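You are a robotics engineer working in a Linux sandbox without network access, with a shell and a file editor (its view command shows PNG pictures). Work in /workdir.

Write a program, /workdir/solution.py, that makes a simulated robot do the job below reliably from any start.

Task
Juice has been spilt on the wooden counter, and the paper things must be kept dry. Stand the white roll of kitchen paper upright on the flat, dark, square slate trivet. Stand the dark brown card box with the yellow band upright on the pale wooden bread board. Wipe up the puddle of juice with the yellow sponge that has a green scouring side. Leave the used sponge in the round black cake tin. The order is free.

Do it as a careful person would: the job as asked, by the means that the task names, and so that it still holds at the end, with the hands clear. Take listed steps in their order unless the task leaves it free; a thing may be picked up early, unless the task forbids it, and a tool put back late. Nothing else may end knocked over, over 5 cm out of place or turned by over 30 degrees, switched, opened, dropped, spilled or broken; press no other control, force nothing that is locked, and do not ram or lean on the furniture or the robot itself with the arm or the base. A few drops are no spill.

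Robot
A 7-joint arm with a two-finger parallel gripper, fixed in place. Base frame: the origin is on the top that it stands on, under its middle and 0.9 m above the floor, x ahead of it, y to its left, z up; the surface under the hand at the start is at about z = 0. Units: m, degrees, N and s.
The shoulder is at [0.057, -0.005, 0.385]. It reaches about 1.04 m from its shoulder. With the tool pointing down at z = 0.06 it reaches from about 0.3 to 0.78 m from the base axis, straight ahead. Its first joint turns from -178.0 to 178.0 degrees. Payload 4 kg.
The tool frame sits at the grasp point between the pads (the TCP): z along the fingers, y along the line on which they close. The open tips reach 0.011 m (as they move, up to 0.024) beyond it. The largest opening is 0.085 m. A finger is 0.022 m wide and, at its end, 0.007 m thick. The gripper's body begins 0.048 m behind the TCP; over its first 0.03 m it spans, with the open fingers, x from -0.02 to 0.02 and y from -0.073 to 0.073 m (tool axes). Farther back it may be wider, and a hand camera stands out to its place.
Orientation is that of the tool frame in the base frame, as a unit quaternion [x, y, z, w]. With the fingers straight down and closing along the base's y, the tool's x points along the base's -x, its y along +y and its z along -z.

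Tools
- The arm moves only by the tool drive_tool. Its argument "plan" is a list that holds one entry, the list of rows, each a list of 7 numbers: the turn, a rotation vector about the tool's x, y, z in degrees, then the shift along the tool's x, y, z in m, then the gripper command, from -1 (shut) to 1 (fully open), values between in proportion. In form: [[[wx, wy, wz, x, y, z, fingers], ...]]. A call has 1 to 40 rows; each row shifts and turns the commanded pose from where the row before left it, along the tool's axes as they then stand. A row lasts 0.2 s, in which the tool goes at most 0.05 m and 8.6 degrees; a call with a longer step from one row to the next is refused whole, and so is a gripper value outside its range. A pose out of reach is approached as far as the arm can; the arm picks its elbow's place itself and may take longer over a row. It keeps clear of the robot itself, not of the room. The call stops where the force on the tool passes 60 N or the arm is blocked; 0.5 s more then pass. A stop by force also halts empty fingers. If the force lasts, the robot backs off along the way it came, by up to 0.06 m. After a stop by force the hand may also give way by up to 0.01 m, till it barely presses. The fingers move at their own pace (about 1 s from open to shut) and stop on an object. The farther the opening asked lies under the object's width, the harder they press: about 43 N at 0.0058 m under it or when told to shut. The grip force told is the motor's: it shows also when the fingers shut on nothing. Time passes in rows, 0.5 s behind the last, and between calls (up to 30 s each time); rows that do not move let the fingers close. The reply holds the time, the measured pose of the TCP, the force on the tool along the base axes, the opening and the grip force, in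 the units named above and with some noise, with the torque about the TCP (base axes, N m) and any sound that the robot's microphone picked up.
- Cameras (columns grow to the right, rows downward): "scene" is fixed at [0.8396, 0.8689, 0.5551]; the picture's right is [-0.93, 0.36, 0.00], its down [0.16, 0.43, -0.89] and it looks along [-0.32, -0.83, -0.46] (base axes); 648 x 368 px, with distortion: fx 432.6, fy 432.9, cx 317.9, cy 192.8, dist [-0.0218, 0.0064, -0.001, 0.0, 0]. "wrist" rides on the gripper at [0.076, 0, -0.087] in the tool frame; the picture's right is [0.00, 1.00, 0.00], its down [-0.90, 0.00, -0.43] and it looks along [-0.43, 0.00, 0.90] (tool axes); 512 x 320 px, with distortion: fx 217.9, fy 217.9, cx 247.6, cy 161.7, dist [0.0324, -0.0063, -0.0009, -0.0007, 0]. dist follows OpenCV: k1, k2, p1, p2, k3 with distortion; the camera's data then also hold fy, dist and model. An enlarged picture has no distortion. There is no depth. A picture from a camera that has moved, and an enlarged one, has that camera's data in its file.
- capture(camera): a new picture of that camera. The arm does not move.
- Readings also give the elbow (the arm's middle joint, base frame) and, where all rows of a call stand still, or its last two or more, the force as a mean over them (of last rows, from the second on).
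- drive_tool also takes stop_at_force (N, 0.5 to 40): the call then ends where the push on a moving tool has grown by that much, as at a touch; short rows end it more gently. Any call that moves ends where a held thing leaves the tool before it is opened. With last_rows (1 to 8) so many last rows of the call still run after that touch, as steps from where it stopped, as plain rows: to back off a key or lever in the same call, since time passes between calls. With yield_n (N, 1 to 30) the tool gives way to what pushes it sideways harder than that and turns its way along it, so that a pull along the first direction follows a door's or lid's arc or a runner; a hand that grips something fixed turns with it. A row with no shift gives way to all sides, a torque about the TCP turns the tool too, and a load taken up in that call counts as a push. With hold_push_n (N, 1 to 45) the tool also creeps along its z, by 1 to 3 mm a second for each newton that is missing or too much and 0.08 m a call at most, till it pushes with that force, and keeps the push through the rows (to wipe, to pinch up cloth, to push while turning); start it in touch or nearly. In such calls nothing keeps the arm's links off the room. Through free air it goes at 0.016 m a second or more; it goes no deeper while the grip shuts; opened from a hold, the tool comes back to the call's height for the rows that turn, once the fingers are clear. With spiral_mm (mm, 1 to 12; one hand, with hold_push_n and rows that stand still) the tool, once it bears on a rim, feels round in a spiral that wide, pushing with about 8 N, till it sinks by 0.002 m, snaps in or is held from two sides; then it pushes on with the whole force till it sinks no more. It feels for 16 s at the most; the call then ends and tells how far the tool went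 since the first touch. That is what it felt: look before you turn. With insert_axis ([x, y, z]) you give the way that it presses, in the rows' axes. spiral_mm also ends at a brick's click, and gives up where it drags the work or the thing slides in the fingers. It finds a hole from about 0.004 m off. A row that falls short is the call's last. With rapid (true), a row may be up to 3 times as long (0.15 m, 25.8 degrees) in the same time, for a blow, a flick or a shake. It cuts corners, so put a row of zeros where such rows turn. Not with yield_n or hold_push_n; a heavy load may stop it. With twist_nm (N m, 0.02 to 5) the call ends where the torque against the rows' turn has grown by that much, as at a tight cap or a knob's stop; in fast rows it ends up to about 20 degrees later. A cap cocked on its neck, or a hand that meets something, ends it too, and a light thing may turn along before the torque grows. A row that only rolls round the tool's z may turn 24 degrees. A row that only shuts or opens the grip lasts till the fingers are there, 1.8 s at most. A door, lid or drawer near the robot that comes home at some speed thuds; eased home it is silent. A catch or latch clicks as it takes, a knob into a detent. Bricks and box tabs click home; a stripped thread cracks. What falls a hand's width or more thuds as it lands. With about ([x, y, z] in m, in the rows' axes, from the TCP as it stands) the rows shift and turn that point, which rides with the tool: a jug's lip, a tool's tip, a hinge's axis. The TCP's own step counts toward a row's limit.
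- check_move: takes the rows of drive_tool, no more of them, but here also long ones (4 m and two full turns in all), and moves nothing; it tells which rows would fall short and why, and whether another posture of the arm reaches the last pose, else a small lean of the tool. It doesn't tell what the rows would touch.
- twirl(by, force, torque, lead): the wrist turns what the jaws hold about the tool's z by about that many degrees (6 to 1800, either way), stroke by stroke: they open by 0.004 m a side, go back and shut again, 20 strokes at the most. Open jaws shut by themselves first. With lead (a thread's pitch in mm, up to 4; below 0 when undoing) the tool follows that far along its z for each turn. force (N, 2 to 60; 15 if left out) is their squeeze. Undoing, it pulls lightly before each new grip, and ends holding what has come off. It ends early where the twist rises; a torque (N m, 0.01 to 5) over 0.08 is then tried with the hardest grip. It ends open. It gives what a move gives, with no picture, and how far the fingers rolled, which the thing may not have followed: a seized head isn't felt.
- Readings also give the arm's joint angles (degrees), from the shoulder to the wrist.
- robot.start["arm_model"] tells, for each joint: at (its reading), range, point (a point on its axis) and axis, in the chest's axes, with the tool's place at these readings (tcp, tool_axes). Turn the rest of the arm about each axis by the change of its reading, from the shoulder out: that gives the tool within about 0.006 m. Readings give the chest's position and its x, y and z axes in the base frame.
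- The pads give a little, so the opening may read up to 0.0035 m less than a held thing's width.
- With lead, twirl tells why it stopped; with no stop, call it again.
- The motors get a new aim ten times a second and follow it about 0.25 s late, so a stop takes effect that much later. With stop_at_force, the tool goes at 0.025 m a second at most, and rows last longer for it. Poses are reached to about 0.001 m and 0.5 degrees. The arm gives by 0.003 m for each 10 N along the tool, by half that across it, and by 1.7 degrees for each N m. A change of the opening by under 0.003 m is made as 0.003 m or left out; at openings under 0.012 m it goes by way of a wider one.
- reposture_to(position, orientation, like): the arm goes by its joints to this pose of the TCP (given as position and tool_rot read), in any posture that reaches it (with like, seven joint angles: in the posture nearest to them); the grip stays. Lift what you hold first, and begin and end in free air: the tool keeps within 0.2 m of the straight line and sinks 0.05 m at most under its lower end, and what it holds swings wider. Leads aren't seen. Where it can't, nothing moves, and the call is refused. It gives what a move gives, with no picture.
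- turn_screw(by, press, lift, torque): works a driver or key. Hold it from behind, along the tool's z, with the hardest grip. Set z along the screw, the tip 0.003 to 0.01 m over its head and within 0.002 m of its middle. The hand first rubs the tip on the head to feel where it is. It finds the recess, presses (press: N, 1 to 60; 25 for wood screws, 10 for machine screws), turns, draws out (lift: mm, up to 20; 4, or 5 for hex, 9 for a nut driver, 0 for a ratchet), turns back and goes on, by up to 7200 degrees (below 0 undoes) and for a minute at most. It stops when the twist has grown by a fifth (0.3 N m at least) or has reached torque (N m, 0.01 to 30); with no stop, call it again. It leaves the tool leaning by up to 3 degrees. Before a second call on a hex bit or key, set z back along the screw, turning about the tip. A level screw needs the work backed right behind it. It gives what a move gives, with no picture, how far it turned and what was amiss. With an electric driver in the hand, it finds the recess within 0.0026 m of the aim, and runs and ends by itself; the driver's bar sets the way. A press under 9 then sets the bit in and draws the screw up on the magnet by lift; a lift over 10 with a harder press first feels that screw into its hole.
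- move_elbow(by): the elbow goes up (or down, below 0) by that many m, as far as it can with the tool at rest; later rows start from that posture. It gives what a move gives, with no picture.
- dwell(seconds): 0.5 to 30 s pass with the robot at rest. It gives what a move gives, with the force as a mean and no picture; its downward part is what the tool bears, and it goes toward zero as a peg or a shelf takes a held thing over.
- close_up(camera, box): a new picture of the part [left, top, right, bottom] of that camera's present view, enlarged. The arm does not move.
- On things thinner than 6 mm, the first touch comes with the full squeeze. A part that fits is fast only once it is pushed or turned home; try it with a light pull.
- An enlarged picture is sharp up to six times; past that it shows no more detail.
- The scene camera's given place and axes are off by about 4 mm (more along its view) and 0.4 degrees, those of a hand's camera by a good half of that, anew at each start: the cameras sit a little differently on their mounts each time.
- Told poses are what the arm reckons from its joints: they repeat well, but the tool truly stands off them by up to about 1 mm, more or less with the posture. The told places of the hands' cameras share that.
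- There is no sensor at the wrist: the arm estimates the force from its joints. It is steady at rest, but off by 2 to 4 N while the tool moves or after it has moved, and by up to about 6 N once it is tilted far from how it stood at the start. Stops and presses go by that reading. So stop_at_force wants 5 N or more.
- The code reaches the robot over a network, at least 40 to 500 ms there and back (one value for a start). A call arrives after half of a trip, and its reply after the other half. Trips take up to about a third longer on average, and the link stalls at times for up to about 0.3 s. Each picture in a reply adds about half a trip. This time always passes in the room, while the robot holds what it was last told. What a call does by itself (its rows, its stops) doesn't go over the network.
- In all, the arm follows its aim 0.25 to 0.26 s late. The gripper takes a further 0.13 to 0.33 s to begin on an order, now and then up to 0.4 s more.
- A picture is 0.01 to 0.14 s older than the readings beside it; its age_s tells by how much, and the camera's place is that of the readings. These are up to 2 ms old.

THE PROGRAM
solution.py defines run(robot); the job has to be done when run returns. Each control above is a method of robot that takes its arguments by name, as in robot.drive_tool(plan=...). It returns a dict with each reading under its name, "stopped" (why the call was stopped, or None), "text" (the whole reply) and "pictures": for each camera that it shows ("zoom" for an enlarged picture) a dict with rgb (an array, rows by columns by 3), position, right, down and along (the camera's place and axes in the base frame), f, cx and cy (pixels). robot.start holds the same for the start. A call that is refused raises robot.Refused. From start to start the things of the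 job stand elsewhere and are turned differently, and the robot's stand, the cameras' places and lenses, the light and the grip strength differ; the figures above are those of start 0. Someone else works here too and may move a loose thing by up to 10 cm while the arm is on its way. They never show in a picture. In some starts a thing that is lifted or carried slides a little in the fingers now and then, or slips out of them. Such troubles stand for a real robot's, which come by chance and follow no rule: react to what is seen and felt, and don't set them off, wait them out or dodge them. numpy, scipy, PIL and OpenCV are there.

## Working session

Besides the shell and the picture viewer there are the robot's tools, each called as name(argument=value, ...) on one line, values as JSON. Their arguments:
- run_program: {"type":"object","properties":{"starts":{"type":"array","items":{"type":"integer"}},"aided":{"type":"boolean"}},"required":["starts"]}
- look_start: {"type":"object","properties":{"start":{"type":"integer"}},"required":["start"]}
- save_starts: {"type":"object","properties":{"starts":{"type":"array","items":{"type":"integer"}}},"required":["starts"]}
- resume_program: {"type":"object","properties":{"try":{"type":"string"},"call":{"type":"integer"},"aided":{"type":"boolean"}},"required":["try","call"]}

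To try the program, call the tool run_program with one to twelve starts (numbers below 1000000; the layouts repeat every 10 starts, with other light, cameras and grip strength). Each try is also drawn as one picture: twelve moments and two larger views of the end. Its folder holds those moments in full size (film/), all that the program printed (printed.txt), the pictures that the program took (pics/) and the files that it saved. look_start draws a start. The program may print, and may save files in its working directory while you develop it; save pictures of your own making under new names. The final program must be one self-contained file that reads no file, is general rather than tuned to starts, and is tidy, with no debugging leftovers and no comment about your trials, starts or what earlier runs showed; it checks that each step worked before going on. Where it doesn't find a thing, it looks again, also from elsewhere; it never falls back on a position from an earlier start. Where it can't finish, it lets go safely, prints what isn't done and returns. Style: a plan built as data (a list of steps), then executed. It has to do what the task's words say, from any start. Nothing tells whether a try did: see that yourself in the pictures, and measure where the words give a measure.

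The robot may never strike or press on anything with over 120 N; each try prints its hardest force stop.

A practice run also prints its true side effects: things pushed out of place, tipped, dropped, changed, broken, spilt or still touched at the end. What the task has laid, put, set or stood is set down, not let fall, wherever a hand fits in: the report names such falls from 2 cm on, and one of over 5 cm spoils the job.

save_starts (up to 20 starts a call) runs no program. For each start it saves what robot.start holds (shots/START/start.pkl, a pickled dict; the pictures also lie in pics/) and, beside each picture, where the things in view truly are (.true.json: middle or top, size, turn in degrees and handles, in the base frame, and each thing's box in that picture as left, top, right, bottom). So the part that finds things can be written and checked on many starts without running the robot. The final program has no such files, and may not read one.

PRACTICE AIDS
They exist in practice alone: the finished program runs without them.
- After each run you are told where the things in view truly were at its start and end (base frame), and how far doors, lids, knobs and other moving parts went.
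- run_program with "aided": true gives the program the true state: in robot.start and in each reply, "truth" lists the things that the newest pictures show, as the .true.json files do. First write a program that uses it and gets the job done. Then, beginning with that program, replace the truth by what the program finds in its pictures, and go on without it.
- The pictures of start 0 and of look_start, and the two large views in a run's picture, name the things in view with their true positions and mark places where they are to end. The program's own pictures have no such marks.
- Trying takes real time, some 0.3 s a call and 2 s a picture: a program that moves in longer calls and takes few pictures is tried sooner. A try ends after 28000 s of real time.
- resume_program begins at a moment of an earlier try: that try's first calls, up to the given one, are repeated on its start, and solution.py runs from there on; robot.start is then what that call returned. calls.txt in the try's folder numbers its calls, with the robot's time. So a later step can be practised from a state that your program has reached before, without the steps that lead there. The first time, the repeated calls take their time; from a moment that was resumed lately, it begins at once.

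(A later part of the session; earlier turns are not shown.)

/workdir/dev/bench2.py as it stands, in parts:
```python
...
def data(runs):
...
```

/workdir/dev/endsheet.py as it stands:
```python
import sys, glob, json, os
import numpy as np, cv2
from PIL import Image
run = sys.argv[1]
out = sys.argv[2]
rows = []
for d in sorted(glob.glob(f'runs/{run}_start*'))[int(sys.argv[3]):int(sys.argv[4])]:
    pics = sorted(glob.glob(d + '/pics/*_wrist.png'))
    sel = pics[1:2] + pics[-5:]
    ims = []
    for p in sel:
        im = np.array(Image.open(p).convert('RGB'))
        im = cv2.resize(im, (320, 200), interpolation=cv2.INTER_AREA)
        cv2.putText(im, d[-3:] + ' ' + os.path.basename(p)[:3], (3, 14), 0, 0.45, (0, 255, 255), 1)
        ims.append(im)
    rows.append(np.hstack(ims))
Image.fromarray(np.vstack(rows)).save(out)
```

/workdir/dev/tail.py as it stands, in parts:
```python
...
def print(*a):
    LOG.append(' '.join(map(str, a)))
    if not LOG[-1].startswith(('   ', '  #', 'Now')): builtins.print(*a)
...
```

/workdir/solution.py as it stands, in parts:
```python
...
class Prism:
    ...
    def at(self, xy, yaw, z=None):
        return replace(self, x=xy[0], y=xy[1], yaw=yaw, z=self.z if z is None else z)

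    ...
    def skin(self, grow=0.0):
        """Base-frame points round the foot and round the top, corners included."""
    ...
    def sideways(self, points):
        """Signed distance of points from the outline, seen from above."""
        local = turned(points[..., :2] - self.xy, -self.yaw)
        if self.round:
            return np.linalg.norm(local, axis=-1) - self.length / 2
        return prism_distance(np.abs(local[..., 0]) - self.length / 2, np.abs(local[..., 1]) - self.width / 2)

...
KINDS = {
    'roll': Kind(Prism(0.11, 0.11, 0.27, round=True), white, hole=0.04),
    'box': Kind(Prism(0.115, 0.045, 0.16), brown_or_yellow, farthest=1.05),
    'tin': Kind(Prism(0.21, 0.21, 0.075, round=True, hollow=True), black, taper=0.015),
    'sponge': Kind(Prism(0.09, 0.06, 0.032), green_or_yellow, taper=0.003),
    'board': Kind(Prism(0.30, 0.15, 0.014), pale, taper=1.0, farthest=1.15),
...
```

run_program(starts=[210,211,212,213,214,215,216,217,218,219])

```text
start 210: the program ran to its end; ended at 247 s after 122 calls; force stops 0; side effects: none; picture: runs/031_start210/film.png
truly, at the start (base frame, m): kitchen roll middle [0.504, 0.0, 0.135], turned 180.0 degrees; trivet middle [0.52, -0.17, 0.004], turned 180.0 degrees; chicory box middle [0.253, 0.151, 0.08], turned 89.0 degrees; bread board middle [0.776, 0.165, 0.007], turned 169.0 degrees; sponge middle [0.341, 0.133, 0.016]; cake tin middle [0.3, -0.17, 0.038], turned -180.0 degrees; toaster lever middle [0.78, -0.1, 0.125], slid to -0.0 (shut 0.0, open 0.076)
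truly, at the end (base frame, m): kitchen roll middle [0.508, -0.169, 0.143], turned 174.0 degrees; trivet middle [0.52, -0.17, 0.004], turned 180.0 degrees; chicory box middle [0.774, 0.164, 0.094], turned -167.0 degrees; bread board middle [0.776, 0.165, 0.007], turned 169.0 degrees; cake tin middle [0.3, -0.17, 0.038], turned -180.0 degrees; toaster lever middle [0.78, -0.1, 0.125], slid to -0.0 (shut 0.0, open 0.076); toaster middle [0.811, -0.1, 0.095], turned -90.0 degrees
truly, parts that move: toaster lever slides from 0 (shut) to 76 (open) mm: -0 at the start, -0 to -0 on the way, -0 at the end; toaster browning dial turns from 0 (shut) to 250 (open) degrees: 100 at the start, 100 to 100 on the way, 100 at the end; toaster cancel button slides from 0 (shut) to 2 (open) mm: -0 at the start, -0 to -0 on the way, -0 at the end
Now: stand the kitchen roll on the trivet
Now: stand the box on the bread board
Now: wipe up the juice with the sponge
Now: leave the sponge in the cake tin
All done.

start 211: the program ran to its end; ended at 293 s after 150 calls; force stops 0; side effects: none; picture: runs/031_start211/film.png
truly, at the start (base frame, m): kitchen roll middle [0.573, -0.092, 0.135], turned -160.0 degrees; trivet middle [0.62, -0.27, 0.004], turned 180.0 degrees; chicory box middle [0.459, -0.131, 0.08], turned 92.0 degrees; bread board middle [0.951, 0.072, 0.007], turned -179.0 degrees; sponge middle [0.435, 0.08, 0.016]; cake tin middle [0.284, -0.139, 0.038], turned 2.0 degrees; toaster browning dial middle [0.741, -0.23, 0.038], turned to 100.0 degrees (shut 0.0, open 250.0); toaster cancel button middle [0.744, -0.17, 0.038], slid to -0.0 (shut 0.0, open 0.002)
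truly, at the end (base frame, m): kitchen roll middle [0.621, -0.265, 0.143], turned -174.0 degrees; trivet middle [0.62, -0.27, 0.004], turned 180.0 degrees; chicory box middle [0.947, 0.073, 0.094], turned -175.0 degrees; bread board middle [0.951, 0.072, 0.007], turned -179.0 degrees; sponge middle [0.292, -0.135, 0.02]; cake tin middle [0.284, -0.139, 0.038], turned 2.0 degrees; toaster lever middle [0.88, -0.2, 0.125], slid to -0.0 (shut 0.0, open 0.076); toaster middle [0.911, -0.2, 0.095], turned -90.0 degrees
truly, parts that move: toaster browning dial turns from 0 (shut) to 250 (open) degrees: 100 at the start, 100 to 100 on the way, 100 at the end; toaster cancel button slides from 0 (shut) to 2 (open) mm: -0 at the start, -0 to -0 on the way, -0 at the end; toaster lever slides from 0 (shut) to 76 (open) mm: -0 at the start, -0 to -0 on the way, -0 at the end
Now: stand the kitchen roll on the trivet
Now: stand the box on the bread board
  Trouble: the box has slid in the fingers
Now: stand the box on the bread board
Now: wipe up the juice with the sponge
Now: leave the sponge in the cake tin
All done.

start 212: the program ran to its end; ended at 243 s after 127 calls; force stops 0; side effects: none; picture: runs/031_start212/film.png
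truly, at the start (base frame, m): kitchen roll middle [0.568, 0.427, 0.135], turned -135.0 degrees; trivet middle [0.7, 0.318, 0.004], turned -135.0 degrees; chicory box middle [0.296, 0.225, 0.08], turned -57.0 degrees; bread board middle [0.676, 0.675, 0.007], turned -138.0 degrees; sponge middle [0.426, 0.34, 0.016]; cake tin middle [0.379, -0.003, 0.038], turned -128.0 degrees
truly, at the end (base frame, m): kitchen roll middle [0.697, 0.318, 0.143], turned -152.0 degrees; trivet middle [0.7, 0.318, 0.004], turned -135.0 degrees; chicory box middle [0.673, 0.677, 0.094], turned -132.0 degrees; bread board middle [0.676, 0.675, 0.007], turned -138.0 degrees; sponge middle [0.378, -0.003, 0.02]; cake tin middle [0.379, -0.003, 0.038], turned -128.0 degrees; toaster lever middle [0.834, 0.551, 0.125], slid to -0.0 (shut 0.0, open 0.076); toaster browning dial middle [0.757, 0.432, 0.038], turned to 100.0 degrees (shut 0.0, open 250.0); toaster middle [0.856, 0.574, 0.095], turned -45.0 degrees
truly, parts that move: toaster lever slides from 0 (shut) to 76 (open) mm: -0 at the start, -0 to -0 on the way, -0 at the end; toaster browning dial turns from 0 (shut) to 250 (open) degrees: 100 at the start, 100 to 100 on the way, 100 at the end; toaster cancel button slides from 0 (shut) to 2 (open) mm: -0 at the start, -0 to -0 on the way, -0 at the end; apple juice bottle wire bail turns from 0 (shut) to 105 (open) degrees: 0 at the start, 0 to 0 on the way, 0 at the end
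Now: stand the kitchen roll on the trivet
Now: stand the box on the bread board
Now: wipe up the juice with the sponge
Now: leave the sponge in the cake tin
All done.

start 213: the program ran to its end; ended at 344 s after 152 calls; force stops 0; side effects: none; picture: runs/031_start213/film.png
truly, at the start (base frame, m): kitchen roll middle [0.604, -0.1, 0.135], turned 180.0 degrees; trivet middle [0.559, -0.284, 0.004], turned -172.0 degrees; chicory box middle [0.45, 0.049, 0.08], turned 46.0 degrees; bread board middle [0.922, 0.056, 0.007], turned -21.0 degrees; sponge middle [0.29, 0.059, 0.016]; cake tin middle [0.259, -0.206, 0.038], turned 119.0 degrees
truly, at the end (base frame, m): kitchen roll middle [0.558, -0.282, 0.143], turned -165.0 degrees; trivet middle [0.559, -0.284, 0.004], turned -172.0 degrees; chicory box middle [0.923, 0.059, 0.094], turned 4.0 degrees; bread board middle [0.922, 0.056, 0.007], turned -21.0 degrees; sponge middle [0.257, -0.206, 0.02]; cake tin middle [0.259, -0.206, 0.038], turned 119.0 degrees; toaster lever middle [0.88, -0.2, 0.125], slid to -0.0 (shut 0.0, open 0.076); toaster middle [0.911, -0.2, 0.095], turned -90.0 degrees; toaster browning dial middle [0.741, -0.23, 0.038], turned to 100.0 degrees (shut 0.0, open 250.0)
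truly, parts that move: toaster lever slides from 0 (shut) to 76 (open) mm: -0 at the start, -0 to -0 on the way, -0 at the end; toaster browning dial turns from 0 (shut) to 250 (open) degrees: 100 at the start, 100 to 100 on the way, 100 at the end; toaster cancel button slides from 0 (shut) to 2 (open) mm: -0 at the start, -0 to -0 on the way, -0 at the end
Now: stand the kitchen roll on the trivet
Now: stand the box on the bread board
Now: wipe up the juice with the sponge
Now: leave the sponge in the cake tin
All done.

start 214: the program ran to its end; ended at 223 s after 122 calls; force stops 0; side effects: none; picture: runs/031_start214/film.png
truly, at the start (base frame, m): kitchen roll middle [0.537, -0.005, 0.135], turned 11.0 degrees; trivet middle [0.57, -0.17, 0.004], turned 180.0 degrees; chicory box middle [0.344, 0.025, 0.08], turned 142.0 degrees; bread board middle [0.862, 0.135, 0.007], turned -27.0 degrees; sponge middle [0.413, 0.16, 0.016]; cake tin middle [0.35, -0.17, 0.038], turned 180.0 degrees; toaster lever middle [0.83, -0.1, 0.125], slid to -0.0 (shut 0.0, open 0.076); toaster middle [0.861, -0.1, 0.095], turned -90.0 degrees
truly, at the end (base frame, m): kitchen roll middle [0.568, -0.17, 0.143], turned 7.0 degrees; trivet middle [0.57, -0.17, 0.004], turned 180.0 degrees; chicory box middle [0.86, 0.135, 0.094], turned -5.0 degrees; bread board middle [0.862, 0.135, 0.007], turned -27.0 degrees; sponge middle [0.349, -0.174, 0.02]; cake tin middle [0.35, -0.17, 0.038], turned 180.0 degrees; toaster lever middle [0.83, -0.1, 0.125], slid to -0.0 (shut 0.0, open 0.076); toaster middle [0.861, -0.1, 0.095], turned -90.0 degrees
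truly, parts that move: toaster lever slides from 0 (shut) to 76 (open) mm: -0 at the start, -0 to -0 on the way, -0 at the end; toaster browning dial turns from 0 (shut) to 250 (open) degrees: 100 at the start, 100 to 100 on the way, 100 at the end; toaster cancel button slides from 0 (shut) to 2 (open) mm: -0 at the start, -0 to -0 on the way, -0 at the end
Now: stand the kitchen roll on the trivet
Now: stand the box on the bread board
Now: wipe up the juice with the sponge
Now: leave the sponge in the cake tin
All done.

start 215: the program ran to its end; ended at 306 s after 160 calls; force stops 0; side effects: none; picture: runs/031_start215/film.png
truly, at the start (base frame, m): kitchen roll middle [0.595, 0.441, 0.135], turned -47.0 degrees; trivet middle [0.711, 0.32, 0.004], turned 144.0 degrees; chicory box middle [0.571, 0.156, 0.08], turned -13.0 degrees; bread board middle [0.606, 0.722, 0.007], turned -142.0 degrees; sponge middle [0.169, 0.236, 0.016]; cake tin middle [0.402, 0.055, 0.038], turned 126.0 degrees; apple juice bottle stopper middle [0.17, -0.212, 0.266], turned -135.0 degrees; apple juice bottle wire bail middle [0.17, -0.212, 0.258], turned to 0.0 degrees (shut 0.0, open 105.0)
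truly, at the end (base frame, m): kitchen roll middle [0.705, 0.319, 0.143], turned -64.0 degrees; trivet middle [0.711, 0.32, 0.004], turned 144.0 degrees; chicory box middle [0.603, 0.723, 0.094], turned -128.0 degrees; bread board middle [0.606, 0.722, 0.007], turned -142.0 degrees; sponge middle [0.402, 0.055, 0.02]; cake tin middle [0.402, 0.055, 0.038], turned 126.0 degrees; toaster lever middle [0.834, 0.551, 0.125], slid to -0.0 (shut 0.0, open 0.076); toaster browning dial middle [0.757, 0.432, 0.038], turned to 100.0 degrees (shut 0.0, open 250.0); toaster middle [0.856, 0.574, 0.095], turned -45.0 degrees
truly, parts that move: apple juice bottle wire bail turns from 0 (shut) to 105 (open) degrees: 0 at the start, 0 to 0 on the way, 0 at the end; toaster lever slides from 0 (shut) to 76 (open) mm: -0 at the start, -0 to -0 on the way, -0 at the end; toaster browning dial turns from 0 (shut) to 250 (open) degrees: 100 at the start, 100 to 100 on the way, 100 at the end; toaster cancel button slides from 0 (shut) to 2 (open) mm: -0 at the start, -0 to -0 on the way, -0 at the end
Now: stand the kitchen roll on the trivet
Now: stand the box on the bread board
Now: wipe up the juice with the sponge
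Now: leave the sponge in the cake tin
All done.

start 216: the program ran to its end; ended at 247 s after 124 calls; force stops 0; side effects: none; picture: runs/031_start216/film.png
truly, at the start (base frame, m): kitchen roll middle [0.604, -0.05, 0.135], turned 180.0 degrees; trivet middle [0.642, -0.218, 0.004], turned 93.0 degrees; chicory box middle [0.297, -0.024, 0.08], turned -94.0 degrees; bread board middle [0.846, 0.094, 0.007], turned 157.0 degrees; sponge middle [0.41, 0.01, 0.016]; cake tin middle [0.4, -0.22, 0.038], turned -180.0 degrees; toaster browning dial middle [0.741, -0.18, 0.038], turned to 100.0 degrees (shut 0.0, open 250.0)
truly, at the end (base frame, m): kitchen roll middle [0.63, -0.218, 0.143], turned 174.0 degrees; trivet middle [0.642, -0.218, 0.004], turned 93.0 degrees; chicory box middle [0.846, 0.094, 0.094], turned 172.0 degrees; bread board middle [0.846, 0.094, 0.007], turned 157.0 degrees; sponge middle [0.398, -0.22, 0.02]; cake tin middle [0.4, -0.22, 0.038], turned 180.0 degrees; toaster lever middle [0.88, -0.15, 0.125], slid to -0.0 (shut 0.0, open 0.076); toaster middle [0.911, -0.15, 0.095], turned -90.0 degrees; toaster cancel button middle [0.744, -0.12, 0.038], slid to -0.0 (shut 0.0, open 0.002); toaster browning dial middle [0.741, -0.18, 0.038], turned to 100.0 degrees (shut 0.0, open 250.0)
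truly, parts that move: toaster browning dial turns from 0 (shut) to 250 (open) degrees: 100 at the start, 100 to 100 on the way, 100 at the end; toaster lever slides from 0 (shut) to 76 (open) mm: -0 at the start, -0 to -0 on the way, -0 at the end; toaster cancel button slides from 0 (shut) to 2 (open) mm: -0 at the start, -0 to -0 on the way, -0 at the end
Now: stand the kitchen roll on the trivet
Now: stand the box on the bread board
Now: wipe up the juice with the sponge
Now: leave the sponge in the cake tin
All done.

start 217: the program ran to its end; ended at 283 s after 125 calls; force stops 0; side effects: none; picture: runs/031_start217/film.png
truly, at the start (base frame, m): kitchen roll middle [0.704, -0.1, 0.135], turned 180.0 degrees; trivet middle [0.72, -0.27, 0.004], turned 180.0 degrees; chicory box middle [0.319, -0.067, 0.08], turned 117.0 degrees; bread board middle [1.037, 0.061, 0.007], turned -12.0 degrees; sponge middle [0.453, -0.066, 0.016]; cake tin middle [0.5, -0.27, 0.038], turned -180.0 degrees
truly, at the end (base frame, m): kitchen roll middle [0.716, -0.265, 0.143], turned 177.0 degrees; trivet middle [0.72, -0.27, 0.004], turned -180.0 degrees; chicory box middle [0.971, 0.067, 0.094], turned 4.0 degrees; bread board middle [1.037, 0.061, 0.007], turned -12.0 degrees; sponge middle [0.498, -0.271, 0.02]; cake tin middle [0.5, -0.27, 0.038], turned 180.0 degrees; toaster lever middle [0.98, -0.2, 0.125], slid to -0.0 (shut 0.0, open 0.076); toaster middle [1.011, -0.2, 0.095], turned -90.0 degrees; toaster browning dial middle [0.841, -0.23, 0.038], turned to 100.0 degrees (shut 0.0, open 250.0)
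truly, parts that move: toaster browning dial turns from 0 (shut) to 250 (open) degrees: 100 at the start, 100 to 100 on the way, 100 at the end; toaster cancel button slides from 0 (shut) to 2 (open) mm: -0 at the start, -0 to -0 on the way, -0 at the end; toaster lever slides from 0 (shut) to 76 (open) mm: -0 at the start, -0 to -0 on the way, -0 at the end
Now: stand the kitchen roll on the trivet
Now: stand the box on the bread board
Now: wipe up the juice with the sponge
Now: leave the sponge in the cake tin
All done.

start 218: the program ran to its end; ended at 498 s after 242 calls; force stops 0; side effects: none; picture: runs/031_start218/film.png
truly, at the start (base frame, m): kitchen roll middle [0.414, 0.44, 0.135], turned 137.0 degrees; trivet middle [0.559, 0.318, 0.004], turned -135.0 degrees; chicory box middle [0.245, 0.388, 0.08], turned -56.0 degrees; bread board middle [0.528, 0.797, 0.007], turned -139.0 degrees; sponge middle [0.079, 0.264, 0.016]; cake tin middle [0.403, 0.163, 0.038], turned -135.0 degrees; toaster browning dial middle [0.616, 0.432, 0.038], turned to 100.0 degrees (shut 0.0, open 250.0); toaster cancel button middle [0.576, 0.477, 0.038], slid to -0.0 (shut 0.0, open 0.002)
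truly, at the end (base frame, m): kitchen roll middle [0.555, 0.321, 0.143], turned 137.0 degrees; trivet middle [0.559, 0.318, 0.004], turned -135.0 degrees; chicory box middle [0.523, 0.792, 0.094], turned -119.0 degrees; bread board middle [0.528, 0.797, 0.007], turned -139.0 degrees; sponge middle [0.403, 0.155, 0.02]; cake tin middle [0.403, 0.163, 0.038], turned -135.0 degrees
truly, parts that move: toaster browning dial turns from 0 (shut) to 250 (open) degrees: 100 at the start, 100 to 100 on the way, 100 at the end; toaster cancel button slides from 0 (shut) to 2 (open) mm: -0 at the start, -0 to -0 on the way, -0 at the end; toaster lever slides from 0 (shut) to 76 (open) mm: -0 at the start, -0 to -0 on the way, -0 at the end
Now: stand the kitchen roll on the trivet
Now: stand the box on the bread board
  Trouble: the box has slid in the fingers
Now: stand the box on the bread board
  Trouble: the box has slid in the fingers
Now: wipe up the juice with the sponge
Now: leave the sponge in the cake tin
Now: stand the box on the bread board
  Trouble: the box has slid in the fingers
Now: stand the box on the bread board
All done.

start 219: the program ran to its end; ended at 310 s after 153 calls; force stops 0; side effects: none; picture: runs/031_start219/film.png
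truly, at the start (base frame, m): kitchen roll middle [0.63, -0.037, 0.135], turned 6.0 degrees; trivet middle [0.67, -0.22, 0.004], turned 180.0 degrees; chicory box middle [0.52, -0.245, 0.08], turned 121.0 degrees; bread board middle [0.97, 0.104, 0.007], turned -180.0 degrees; sponge middle [0.399, 0.162, 0.016]; cake tin middle [0.333, -0.126, 0.038], turned 2.0 degrees; apple juice bottle stopper middle [-0.08, -0.22, 0.266], turned 180.0 degrees
truly, at the end (base frame, m): kitchen roll middle [0.672, -0.216, 0.143], turned 3.0 degrees; trivet middle [0.67, -0.22, 0.004], turned 180.0 degrees; chicory box middle [0.97, 0.107, 0.094], turned 7.0 degrees; bread board middle [0.97, 0.104, 0.007], turned -180.0 degrees; sponge middle [0.341, -0.121, 0.02]; cake tin middle [0.333, -0.126, 0.038], turned 2.0 degrees; toaster lever middle [0.93, -0.15, 0.125], slid to -0.0 (shut 0.0, open 0.076); toaster middle [0.961, -0.15, 0.095], turned -90.0 degrees
truly, parts that move: toaster browning dial turns from 0 (shut) to 250 (open) degrees: 100 at the start, 100 to 100 on the way, 100 at the end; toaster cancel button slides from 0 (shut) to 2 (open) mm: -0 at the start, -0 to -0 on the way, -0 at the end; toaster lever slides from 0 (shut) to 76 (open) mm: -0 at the start, -0 to -0 on the way, -0 at the end
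Now: stand the kitchen roll on the trivet
Now: stand the box on the bread board
Now: wipe up the juice with the sponge
Now: leave the sponge in the cake tin
All done.
```

```bash
cd /workdir && python dev/endsheet.py 031 /tmp/end_c.png 0 5; python dev/endsheet.py 031 /tmp/end_d.png 5 10; sed -n '/^KINDS/,/^}/p' solution.py; python - <<'EOF'
import numpy as np, solution as S
T={210:((.508,-.169),(.52,-.17,180),(.774,.164,-167),(.776,.165,169)),
211:((.621,-.265),(.62,-.27,180),(.947,.073,-175),(.951,.072,-179)),
212:((.697,.318),(.7,.318,-135),(.673,.677,-132),(.676,.675,-138)),
213:((.558,-.282),(.559,-.284,-172),(.923,.059,4),(.922,.056,-21)),
214:((.568,-.17),(.57,-.17,180),(.86,.135,-5),(.862,.135,-27)),
215:((.705,.319),(.711,.32,144),(.603,.723,-128),(.606,.722,-142)),
216:((.63,-.218),(.642,-.218,93),(.846,.094,172),(.846,.094,157)),
217:((.716,-.265),(.72,-.27,180),(.971,.067,4),(1.037,.061,-12)),
218:((.555,.321),(.559,.318,-135),(.523,.792,-119),(.528,.797,-139)),
219:((.672,-.216),(.67,-.22,180),(.97,.107,7),(.97,.104,180))}
K=lambda n,p:S.KINDS[n].shape.at(p[:2],p[2] if len(p)>2 else 0)
for s,(r,t,b,d) in T.items():
    print(s,'roll inside trivet by %.0f mm'%(-1000*K('trivet',t).sideways(K('roll',r).skin()).max()),'box inside board by %.0f mm'%(-1000*K('board',d).sideways(K('box',b).skin()).max()))
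EOF
md5sum solution.py runs/031_start210/solution.py
```

```text
KINDS = {
    'roll': Kind(Prism(0.11, 0.11, 0.27, round=True), white, hole=0.04),
    'box': Kind(Prism(0.115, 0.045, 0.16), brown_or_yellow, farthest=1.05),
    'tin': Kind(Prism(0.21, 0.21, 0.075, round=True, hollow=True), black, taper=0.015),
    'sponge': Kind(Prism(0.09, 0.06, 0.032), green_or_yellow, taper=0.003),
    'board': Kind(Prism(0.30, 0.15, 0.014), pale, taper=1.0, farthest=1.15),
    'trivet': Kind(Prism(0.17, 0.17, 0.008), dark, taper=1.0),
}
210 roll inside trivet by 18 mm box inside board by 30 mm
211 roll inside trivet by 25 mm box inside board by 47 mm
212 roll inside trivet by 29 mm box inside board by 43 mm
213 roll inside trivet by 28 mm box inside board by 27 mm
214 roll inside trivet by 28 mm box inside board by 32 mm
215 roll inside trivet by 26 mm box inside board by 37 mm
216 roll inside trivet by 18 mm box inside board by 38 mm
217 roll inside trivet by 25 mm box inside board by 23 mm
218 roll inside trivet by 26 mm box inside board by 34 mm
219 roll inside trivet by 26 mm box inside board by 43 mm
cb79d958eed31532a51a48f897a19ca4  solution.py
cb79d958eed31532a51a48f897a19ca4  runs/031_start210/solution.py
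```

View /tmp/end_c.png

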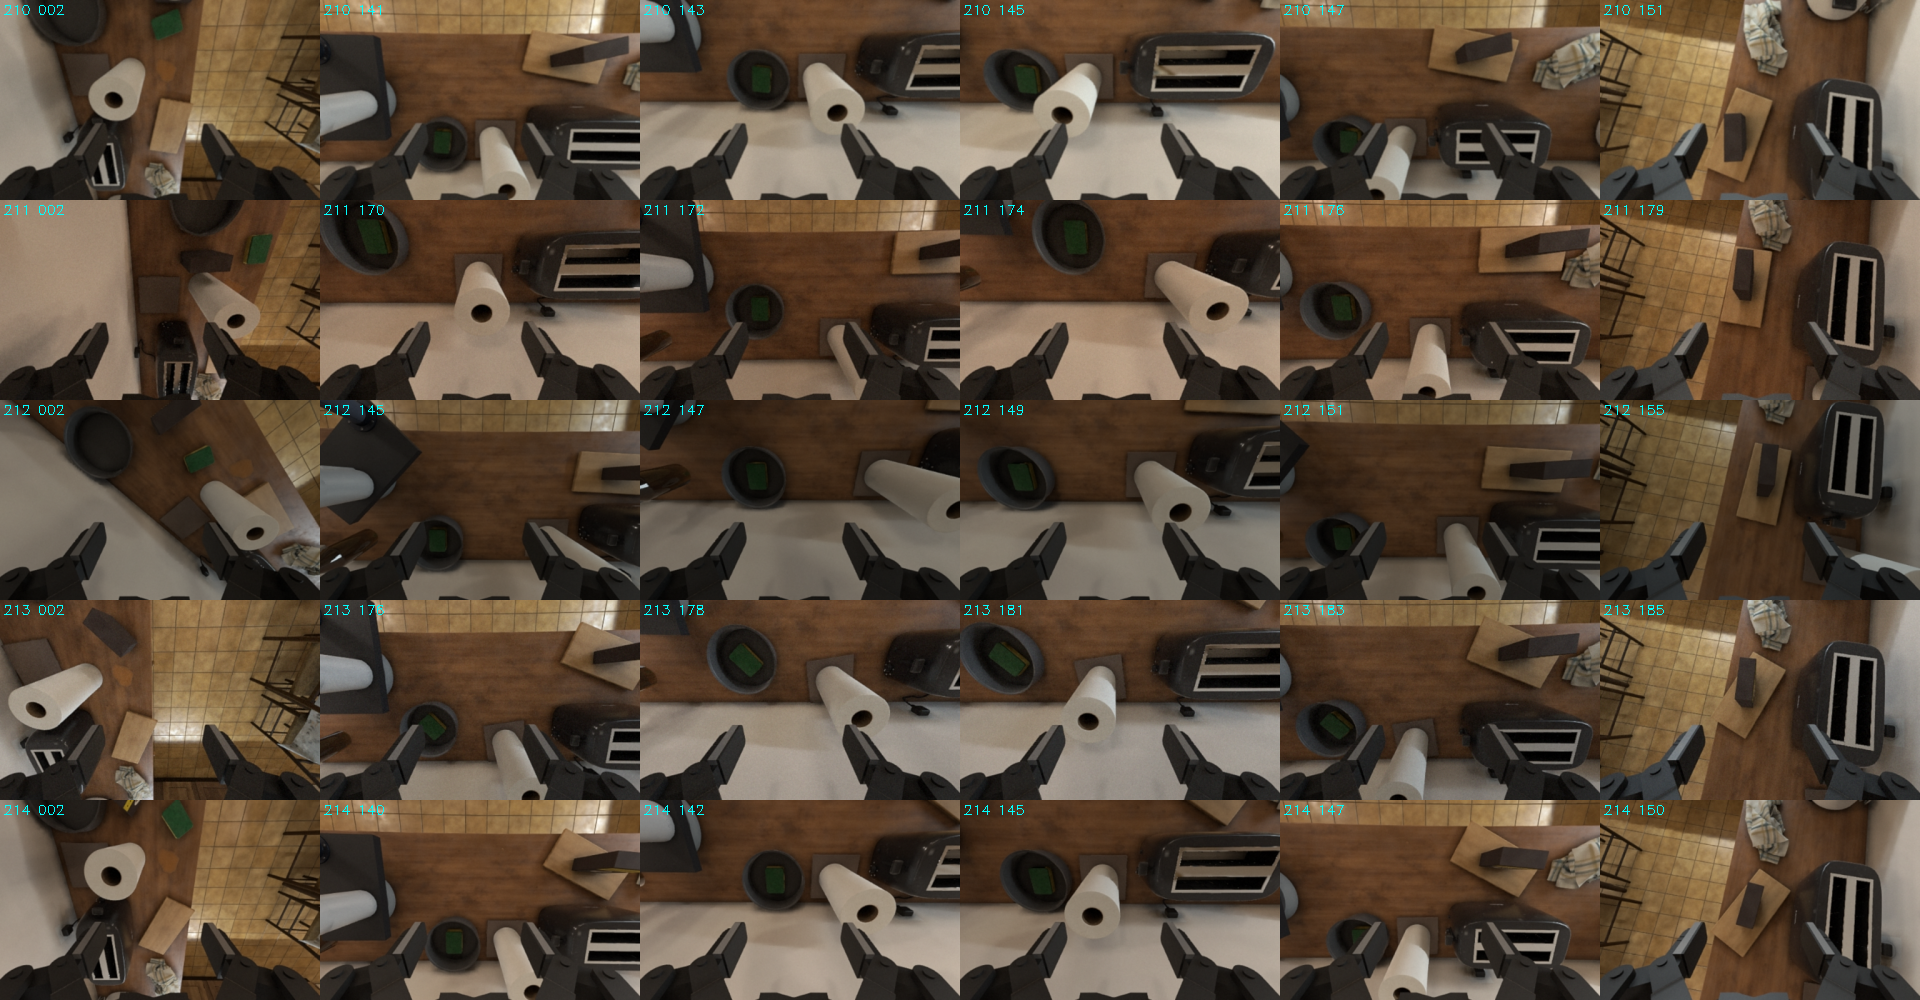

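View /tmp/end_d.png

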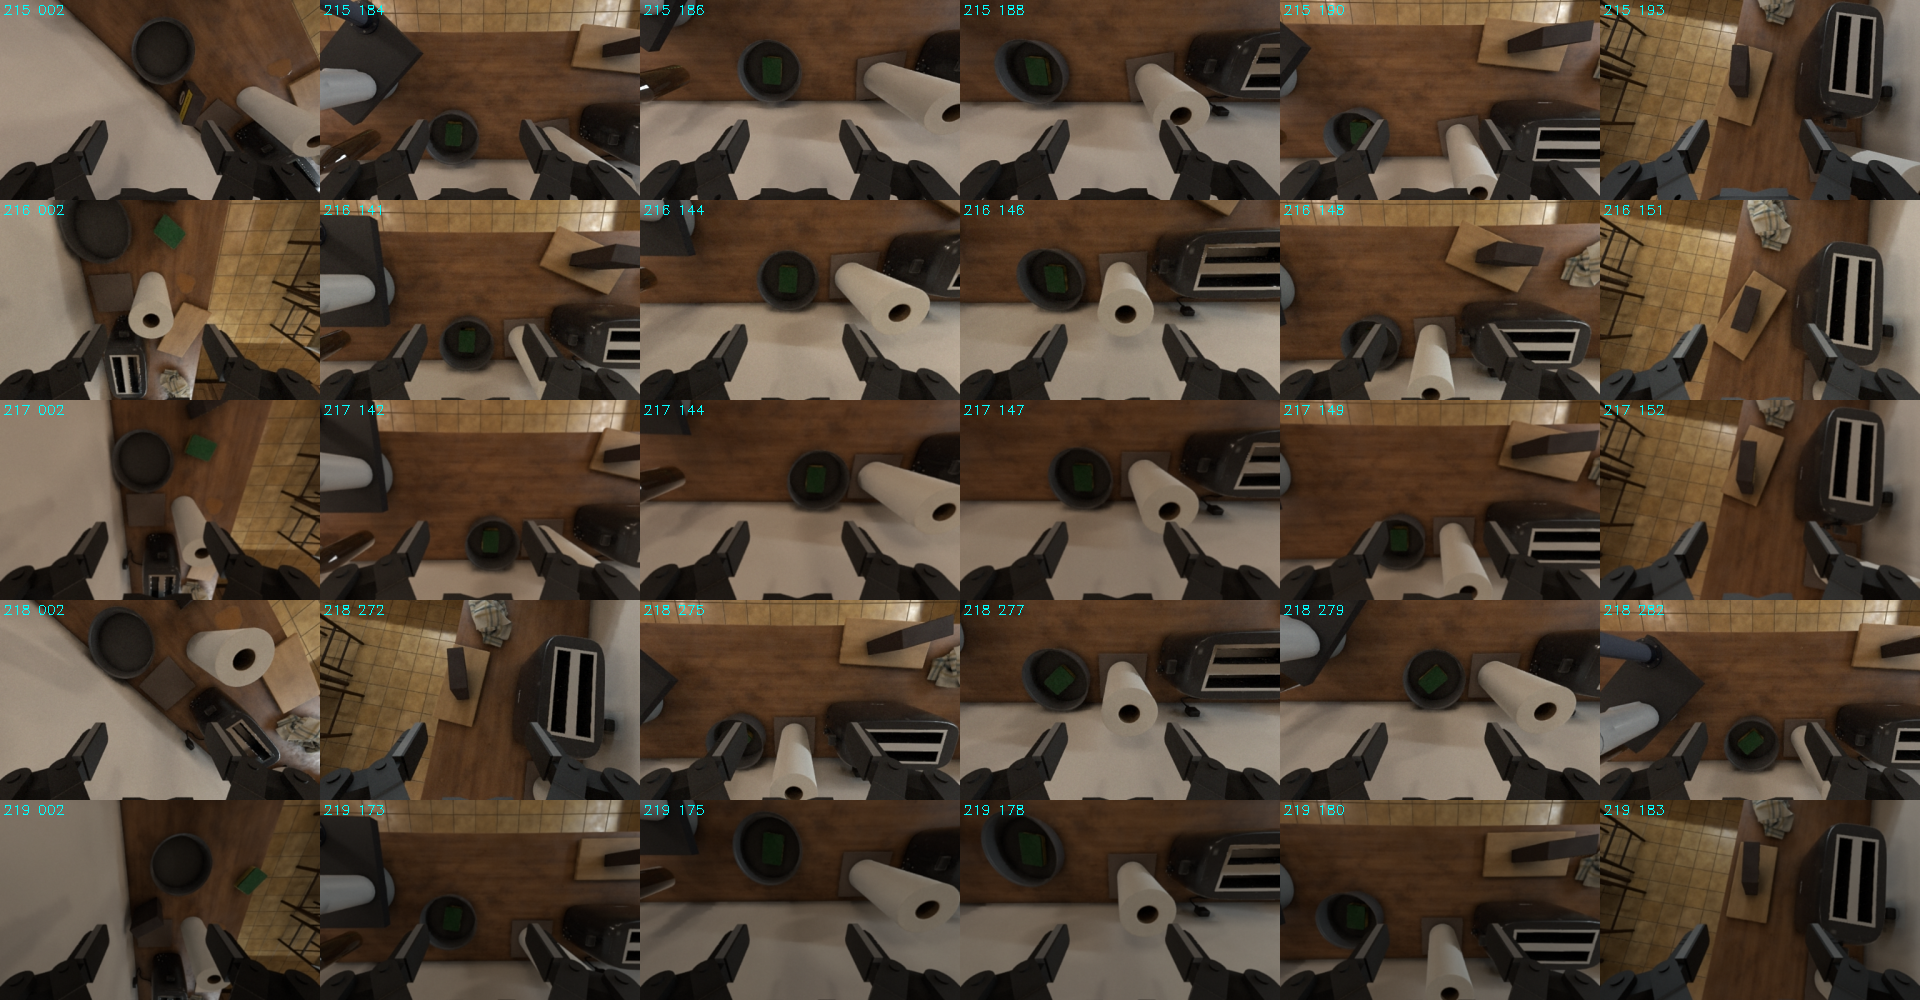

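```bash
cd /workdir && python - <<'EOF'
import glob, os, numpy as np, cv2
from PIL import Image
ims=[]
for s,lo,hi in ((211,55,112),(218,55,175)):
    for p in sorted(glob.glob(f'runs/031_start{s}/pics/*_wrist.png')):
        if lo<=int(os.path.basename(p)[:3])<=hi:
            im=np.array(Image.open(p).convert('RGB')); im=cv2.resize(im,(272,170),interpolation=cv2.INTER_AREA)
            im=(255*(im/255.)**0.75).astype(np.uint8)
            cv2.putText(im,f'{s} '+os.path.basename(p)[:3],(3,14),0,0.45,(0,255,255),1); ims.append(im)
while len(ims)%7: ims.append(np.zeros_like(ims[0]))
Image.fromarray(np.vstack([np.hstack(ims[i:i+7]) for i in range(0,len(ims),7)])).save('/tmp/slid.png')
EOF
```

```text
(no output)
```

View /tmp/slid.png

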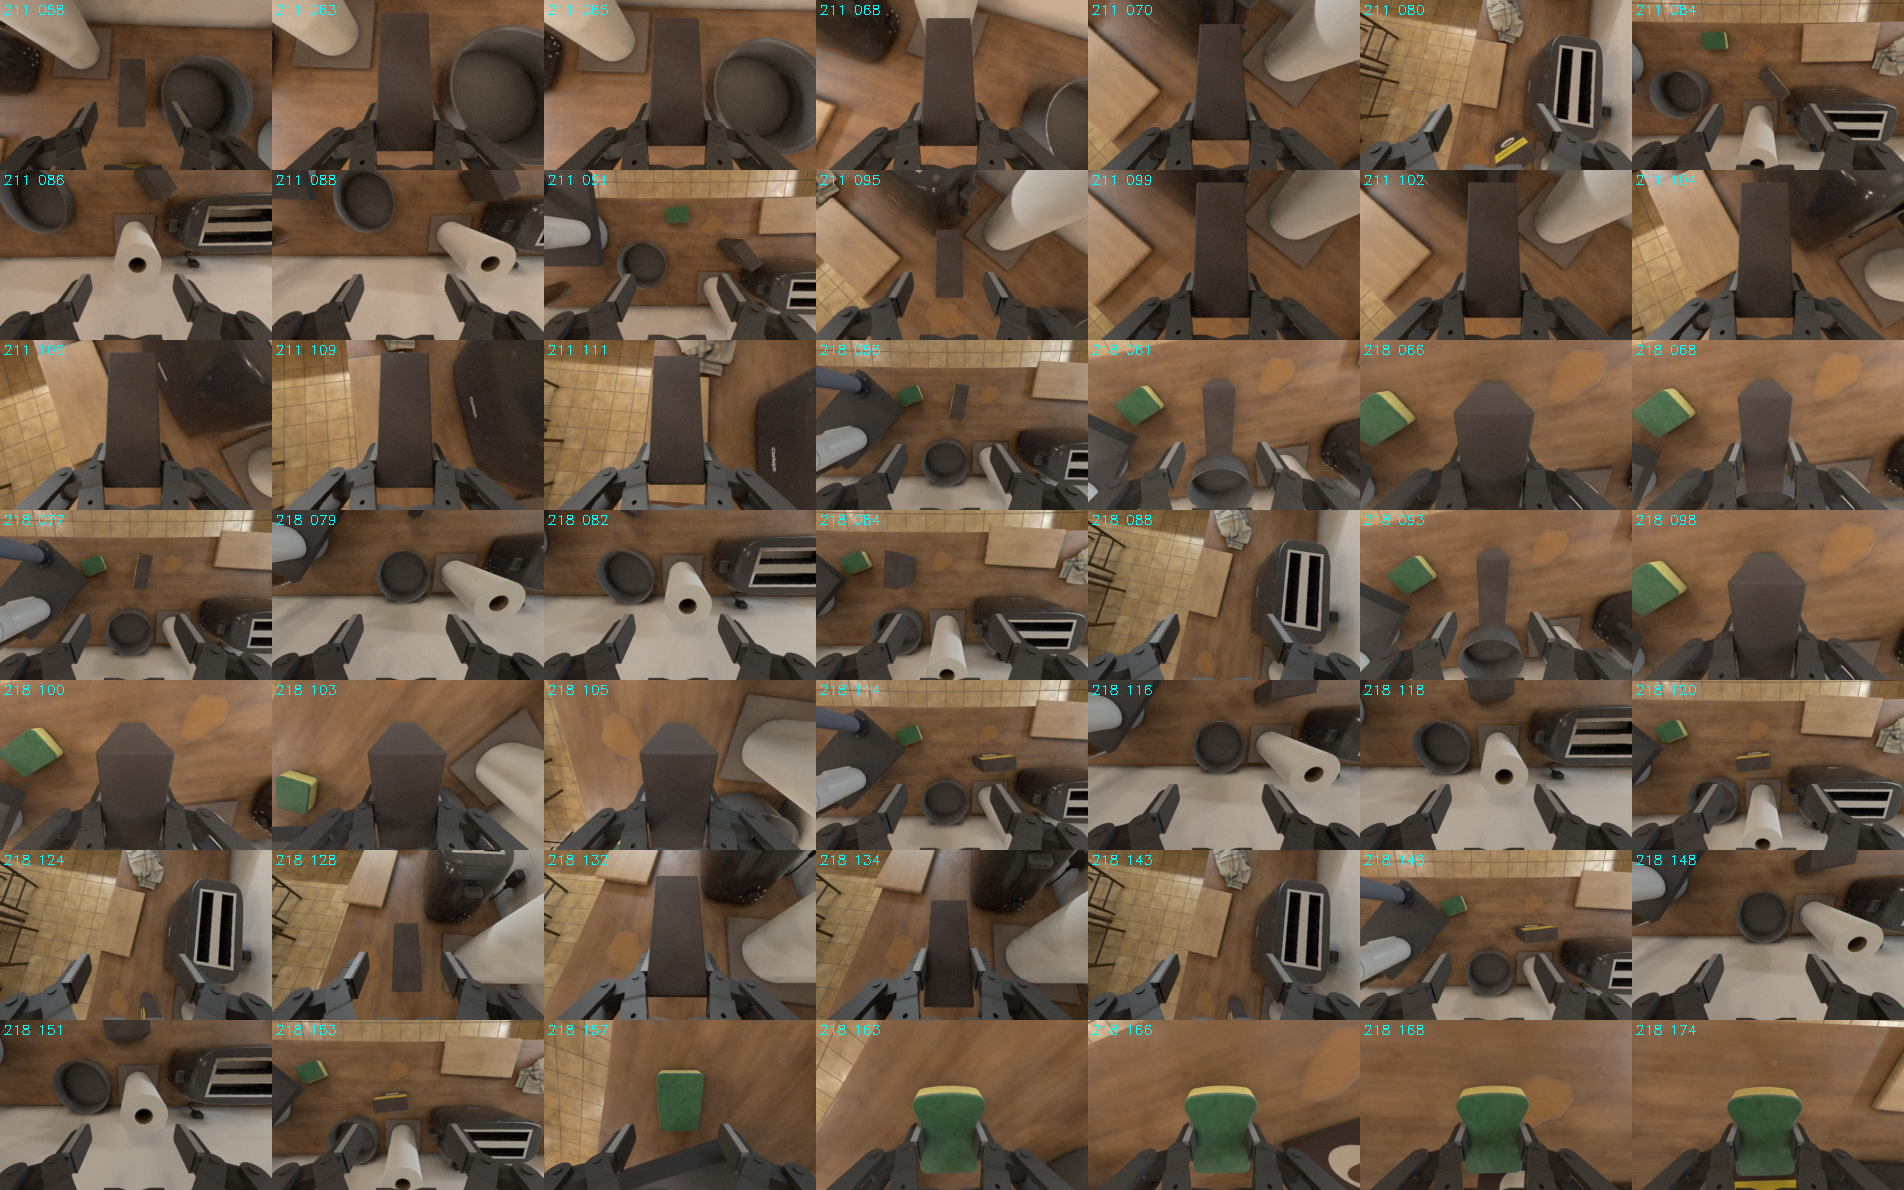

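```bash
cd /workdir && python - <<'EOF'
import glob, os, json, numpy as np, cv2
from PIL import Image
d='runs/031_start218/pics/'
names=[os.path.basename(p)[:3] for p in sorted(glob.glob(d+'*_wrist.png')) if 166<=int(os.path.basename(p)[:3])<=182]
print(names)
def ray(j,u,v):
    r=np.array(j['along'])+np.array(j['right'])*(u-j['cx'])/j['f']+np.array(j['down'])*(v-j['cy'])/j['f']
    p=np.array(j['position']); return p-r*p[2]/r[2]
j=json.load(open(d+'174_wrist.json')); P=ray(j,(1775-1632)*512/272,(1062-1020)*320/170); print(P, 'mm per px', 1000*np.linalg.norm(P-j['position'])/j['f'])
tiles=[]
for n in ['098','166','168','174']+[x for x in names if int(x)>174][:2]+['275','282']:
    j=json.load(open(d+n+'_wrist.json')); im=np.array(Image.open(d+n+'_wrist.png').convert('RGB'))
    g=np.stack(np.meshgrid(np.linspace(-.09,.09,360),np.linspace(.09,-.09,360)),-1)
    q=np.dstack([g+P[:2],np.zeros((360,360))])-j['position']; z=q@j['along']
    u=(q@j['right'])/z*j['f']+j['cx']; v=(q@j['down'])/z*j['f']+j['cy']
    t=cv2.remap(im,u.astype('f4'),v.astype('f4'),cv2.INTER_CUBIC); t=(255*(t/255.)**0.7).astype(np.uint8)
    cv2.putText(t,n,(3,16),0,0.6,(0,255,255),1); tiles.append(t)
Image.fromarray(np.vstack([np.hstack(tiles[:4]),np.hstack(tiles[4:8])])).save('/tmp/drop.png')
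EOF
```

```text
['166', '168', '174', '176', '178', '179', '182']
[0.27596729 0.55959086 0.        ] mm per px 0.973804449279417
```

View /tmp/drop.png

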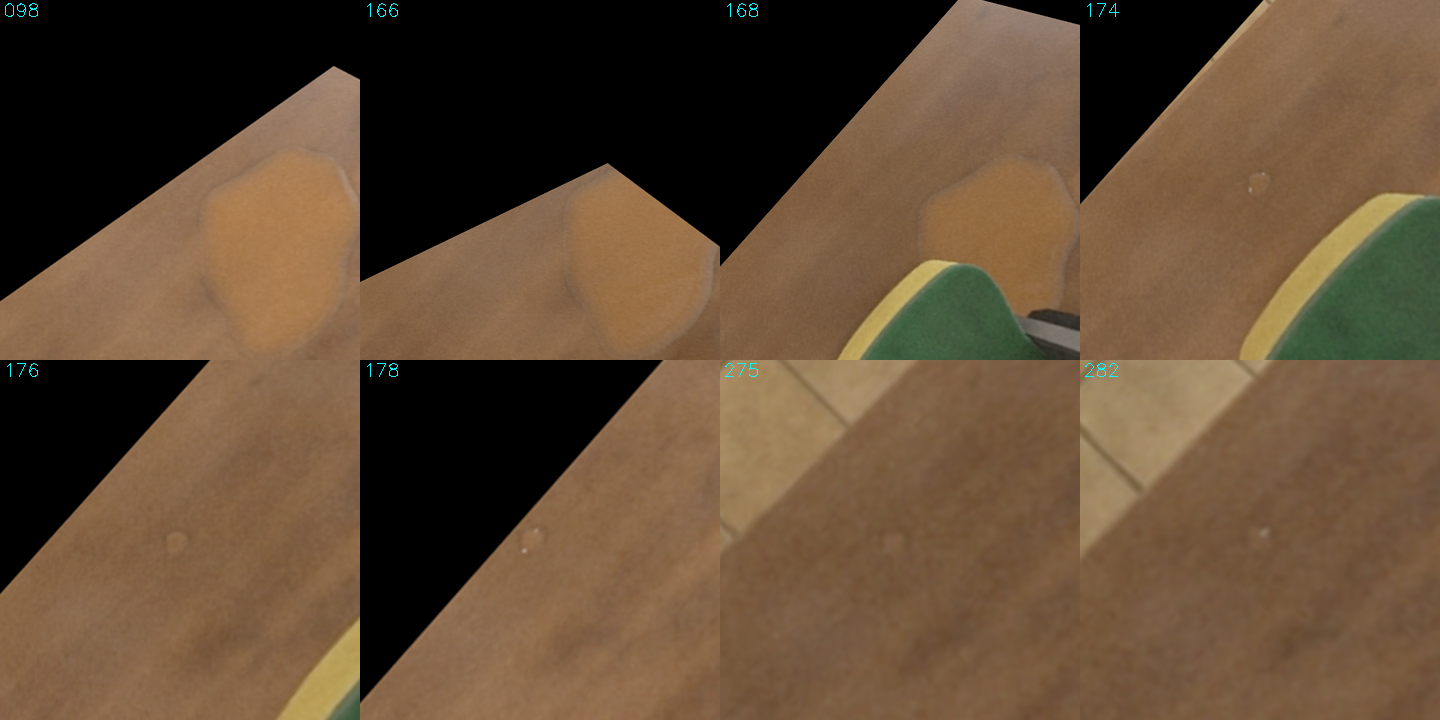

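```bash
cd /workdir && cat > dev/residue.py <<'EOF'
"""Overhead crops of the puddle before wiping and of the same place in the closest views after it."""
import sys, glob, os, json, numpy as np, cv2
from PIL import Image
PUD = {}
def load(p):
    return json.load(open(p[:-4]+'.json')), np.array(Image.open(p).convert('RGB'))
def crop(j, im, c, half, n):
    g=np.stack(np.meshgrid(np.linspace(-half,half,n),np.linspace(half,-half,n)),-1)
    q=np.dstack([g+c,np.zeros((n,n))])-j['position']; z=q@j['along']
    x=(q@j['right'])/z; y=(q@j['down'])/z; k=j.get('dist',[0]*5); r=x*x+y*y; s=1+k[0]*r+k[1]*r*r
    return cv2.remap(im,(x*s*j['f']+j['cx']).astype('f4'),(y*s*j['f']+j['cy']).astype('f4'),cv2.INTER_CUBIC)
def holds_sponge(im):
    a=im[215:250,225:270].reshape(-1,3).astype(float).mean(0); return a[1]>1.25*a[0]
rows=[]
for d in sys.argv[2:]:
    pics=sorted(glob.glob(d+'/pics/*_wrist.png')); data=[load(p) for p in pics]
    held=[i for i,(j,im) in enumerate(data) if holds_sponge(im) and j['position'][2]<0.42]
    peek=next(i for i in held[1:] if np.allclose(data[i][0]['position'],data[i-1][0]['position'],atol=1e-3))
    j=data[peek][0]; p=np.array(j['position']); c=p[:2]
    before=max(range(1,held[0]),key=lambda i:-np.linalg.norm(np.array(data[i][0]['position'][:2])-c)-9*(data[i][0]['position'][2]<0.45))
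    tiles=[]
    for i in [before,peek-3,peek-2,peek,peek+1]:
        t=crop(*data[i],c,0.13,380); g=t[t.sum(2)>0].mean(); t=np.clip((t-0.0)*115/max(g,1),0,255).astype(np.uint8)
        cv2.putText(t,d[-3:]+' '+os.path.basename(pics[i])[:3],(3,16),0,0.55,(0,255,255),1); tiles.append(t)
    rows.append(np.hstack(tiles))
Image.fromarray(np.vstack(rows)).save(sys.argv[1])
EOF
python dev/residue.py /tmp/res_a.png runs/031_start21[0-3]; python dev/residue.py /tmp/res_b.png runs/031_start21[4-6]; python dev/residue.py /tmp/res_c.png runs/031_start21[7-9]
```

```text
(no output)
```

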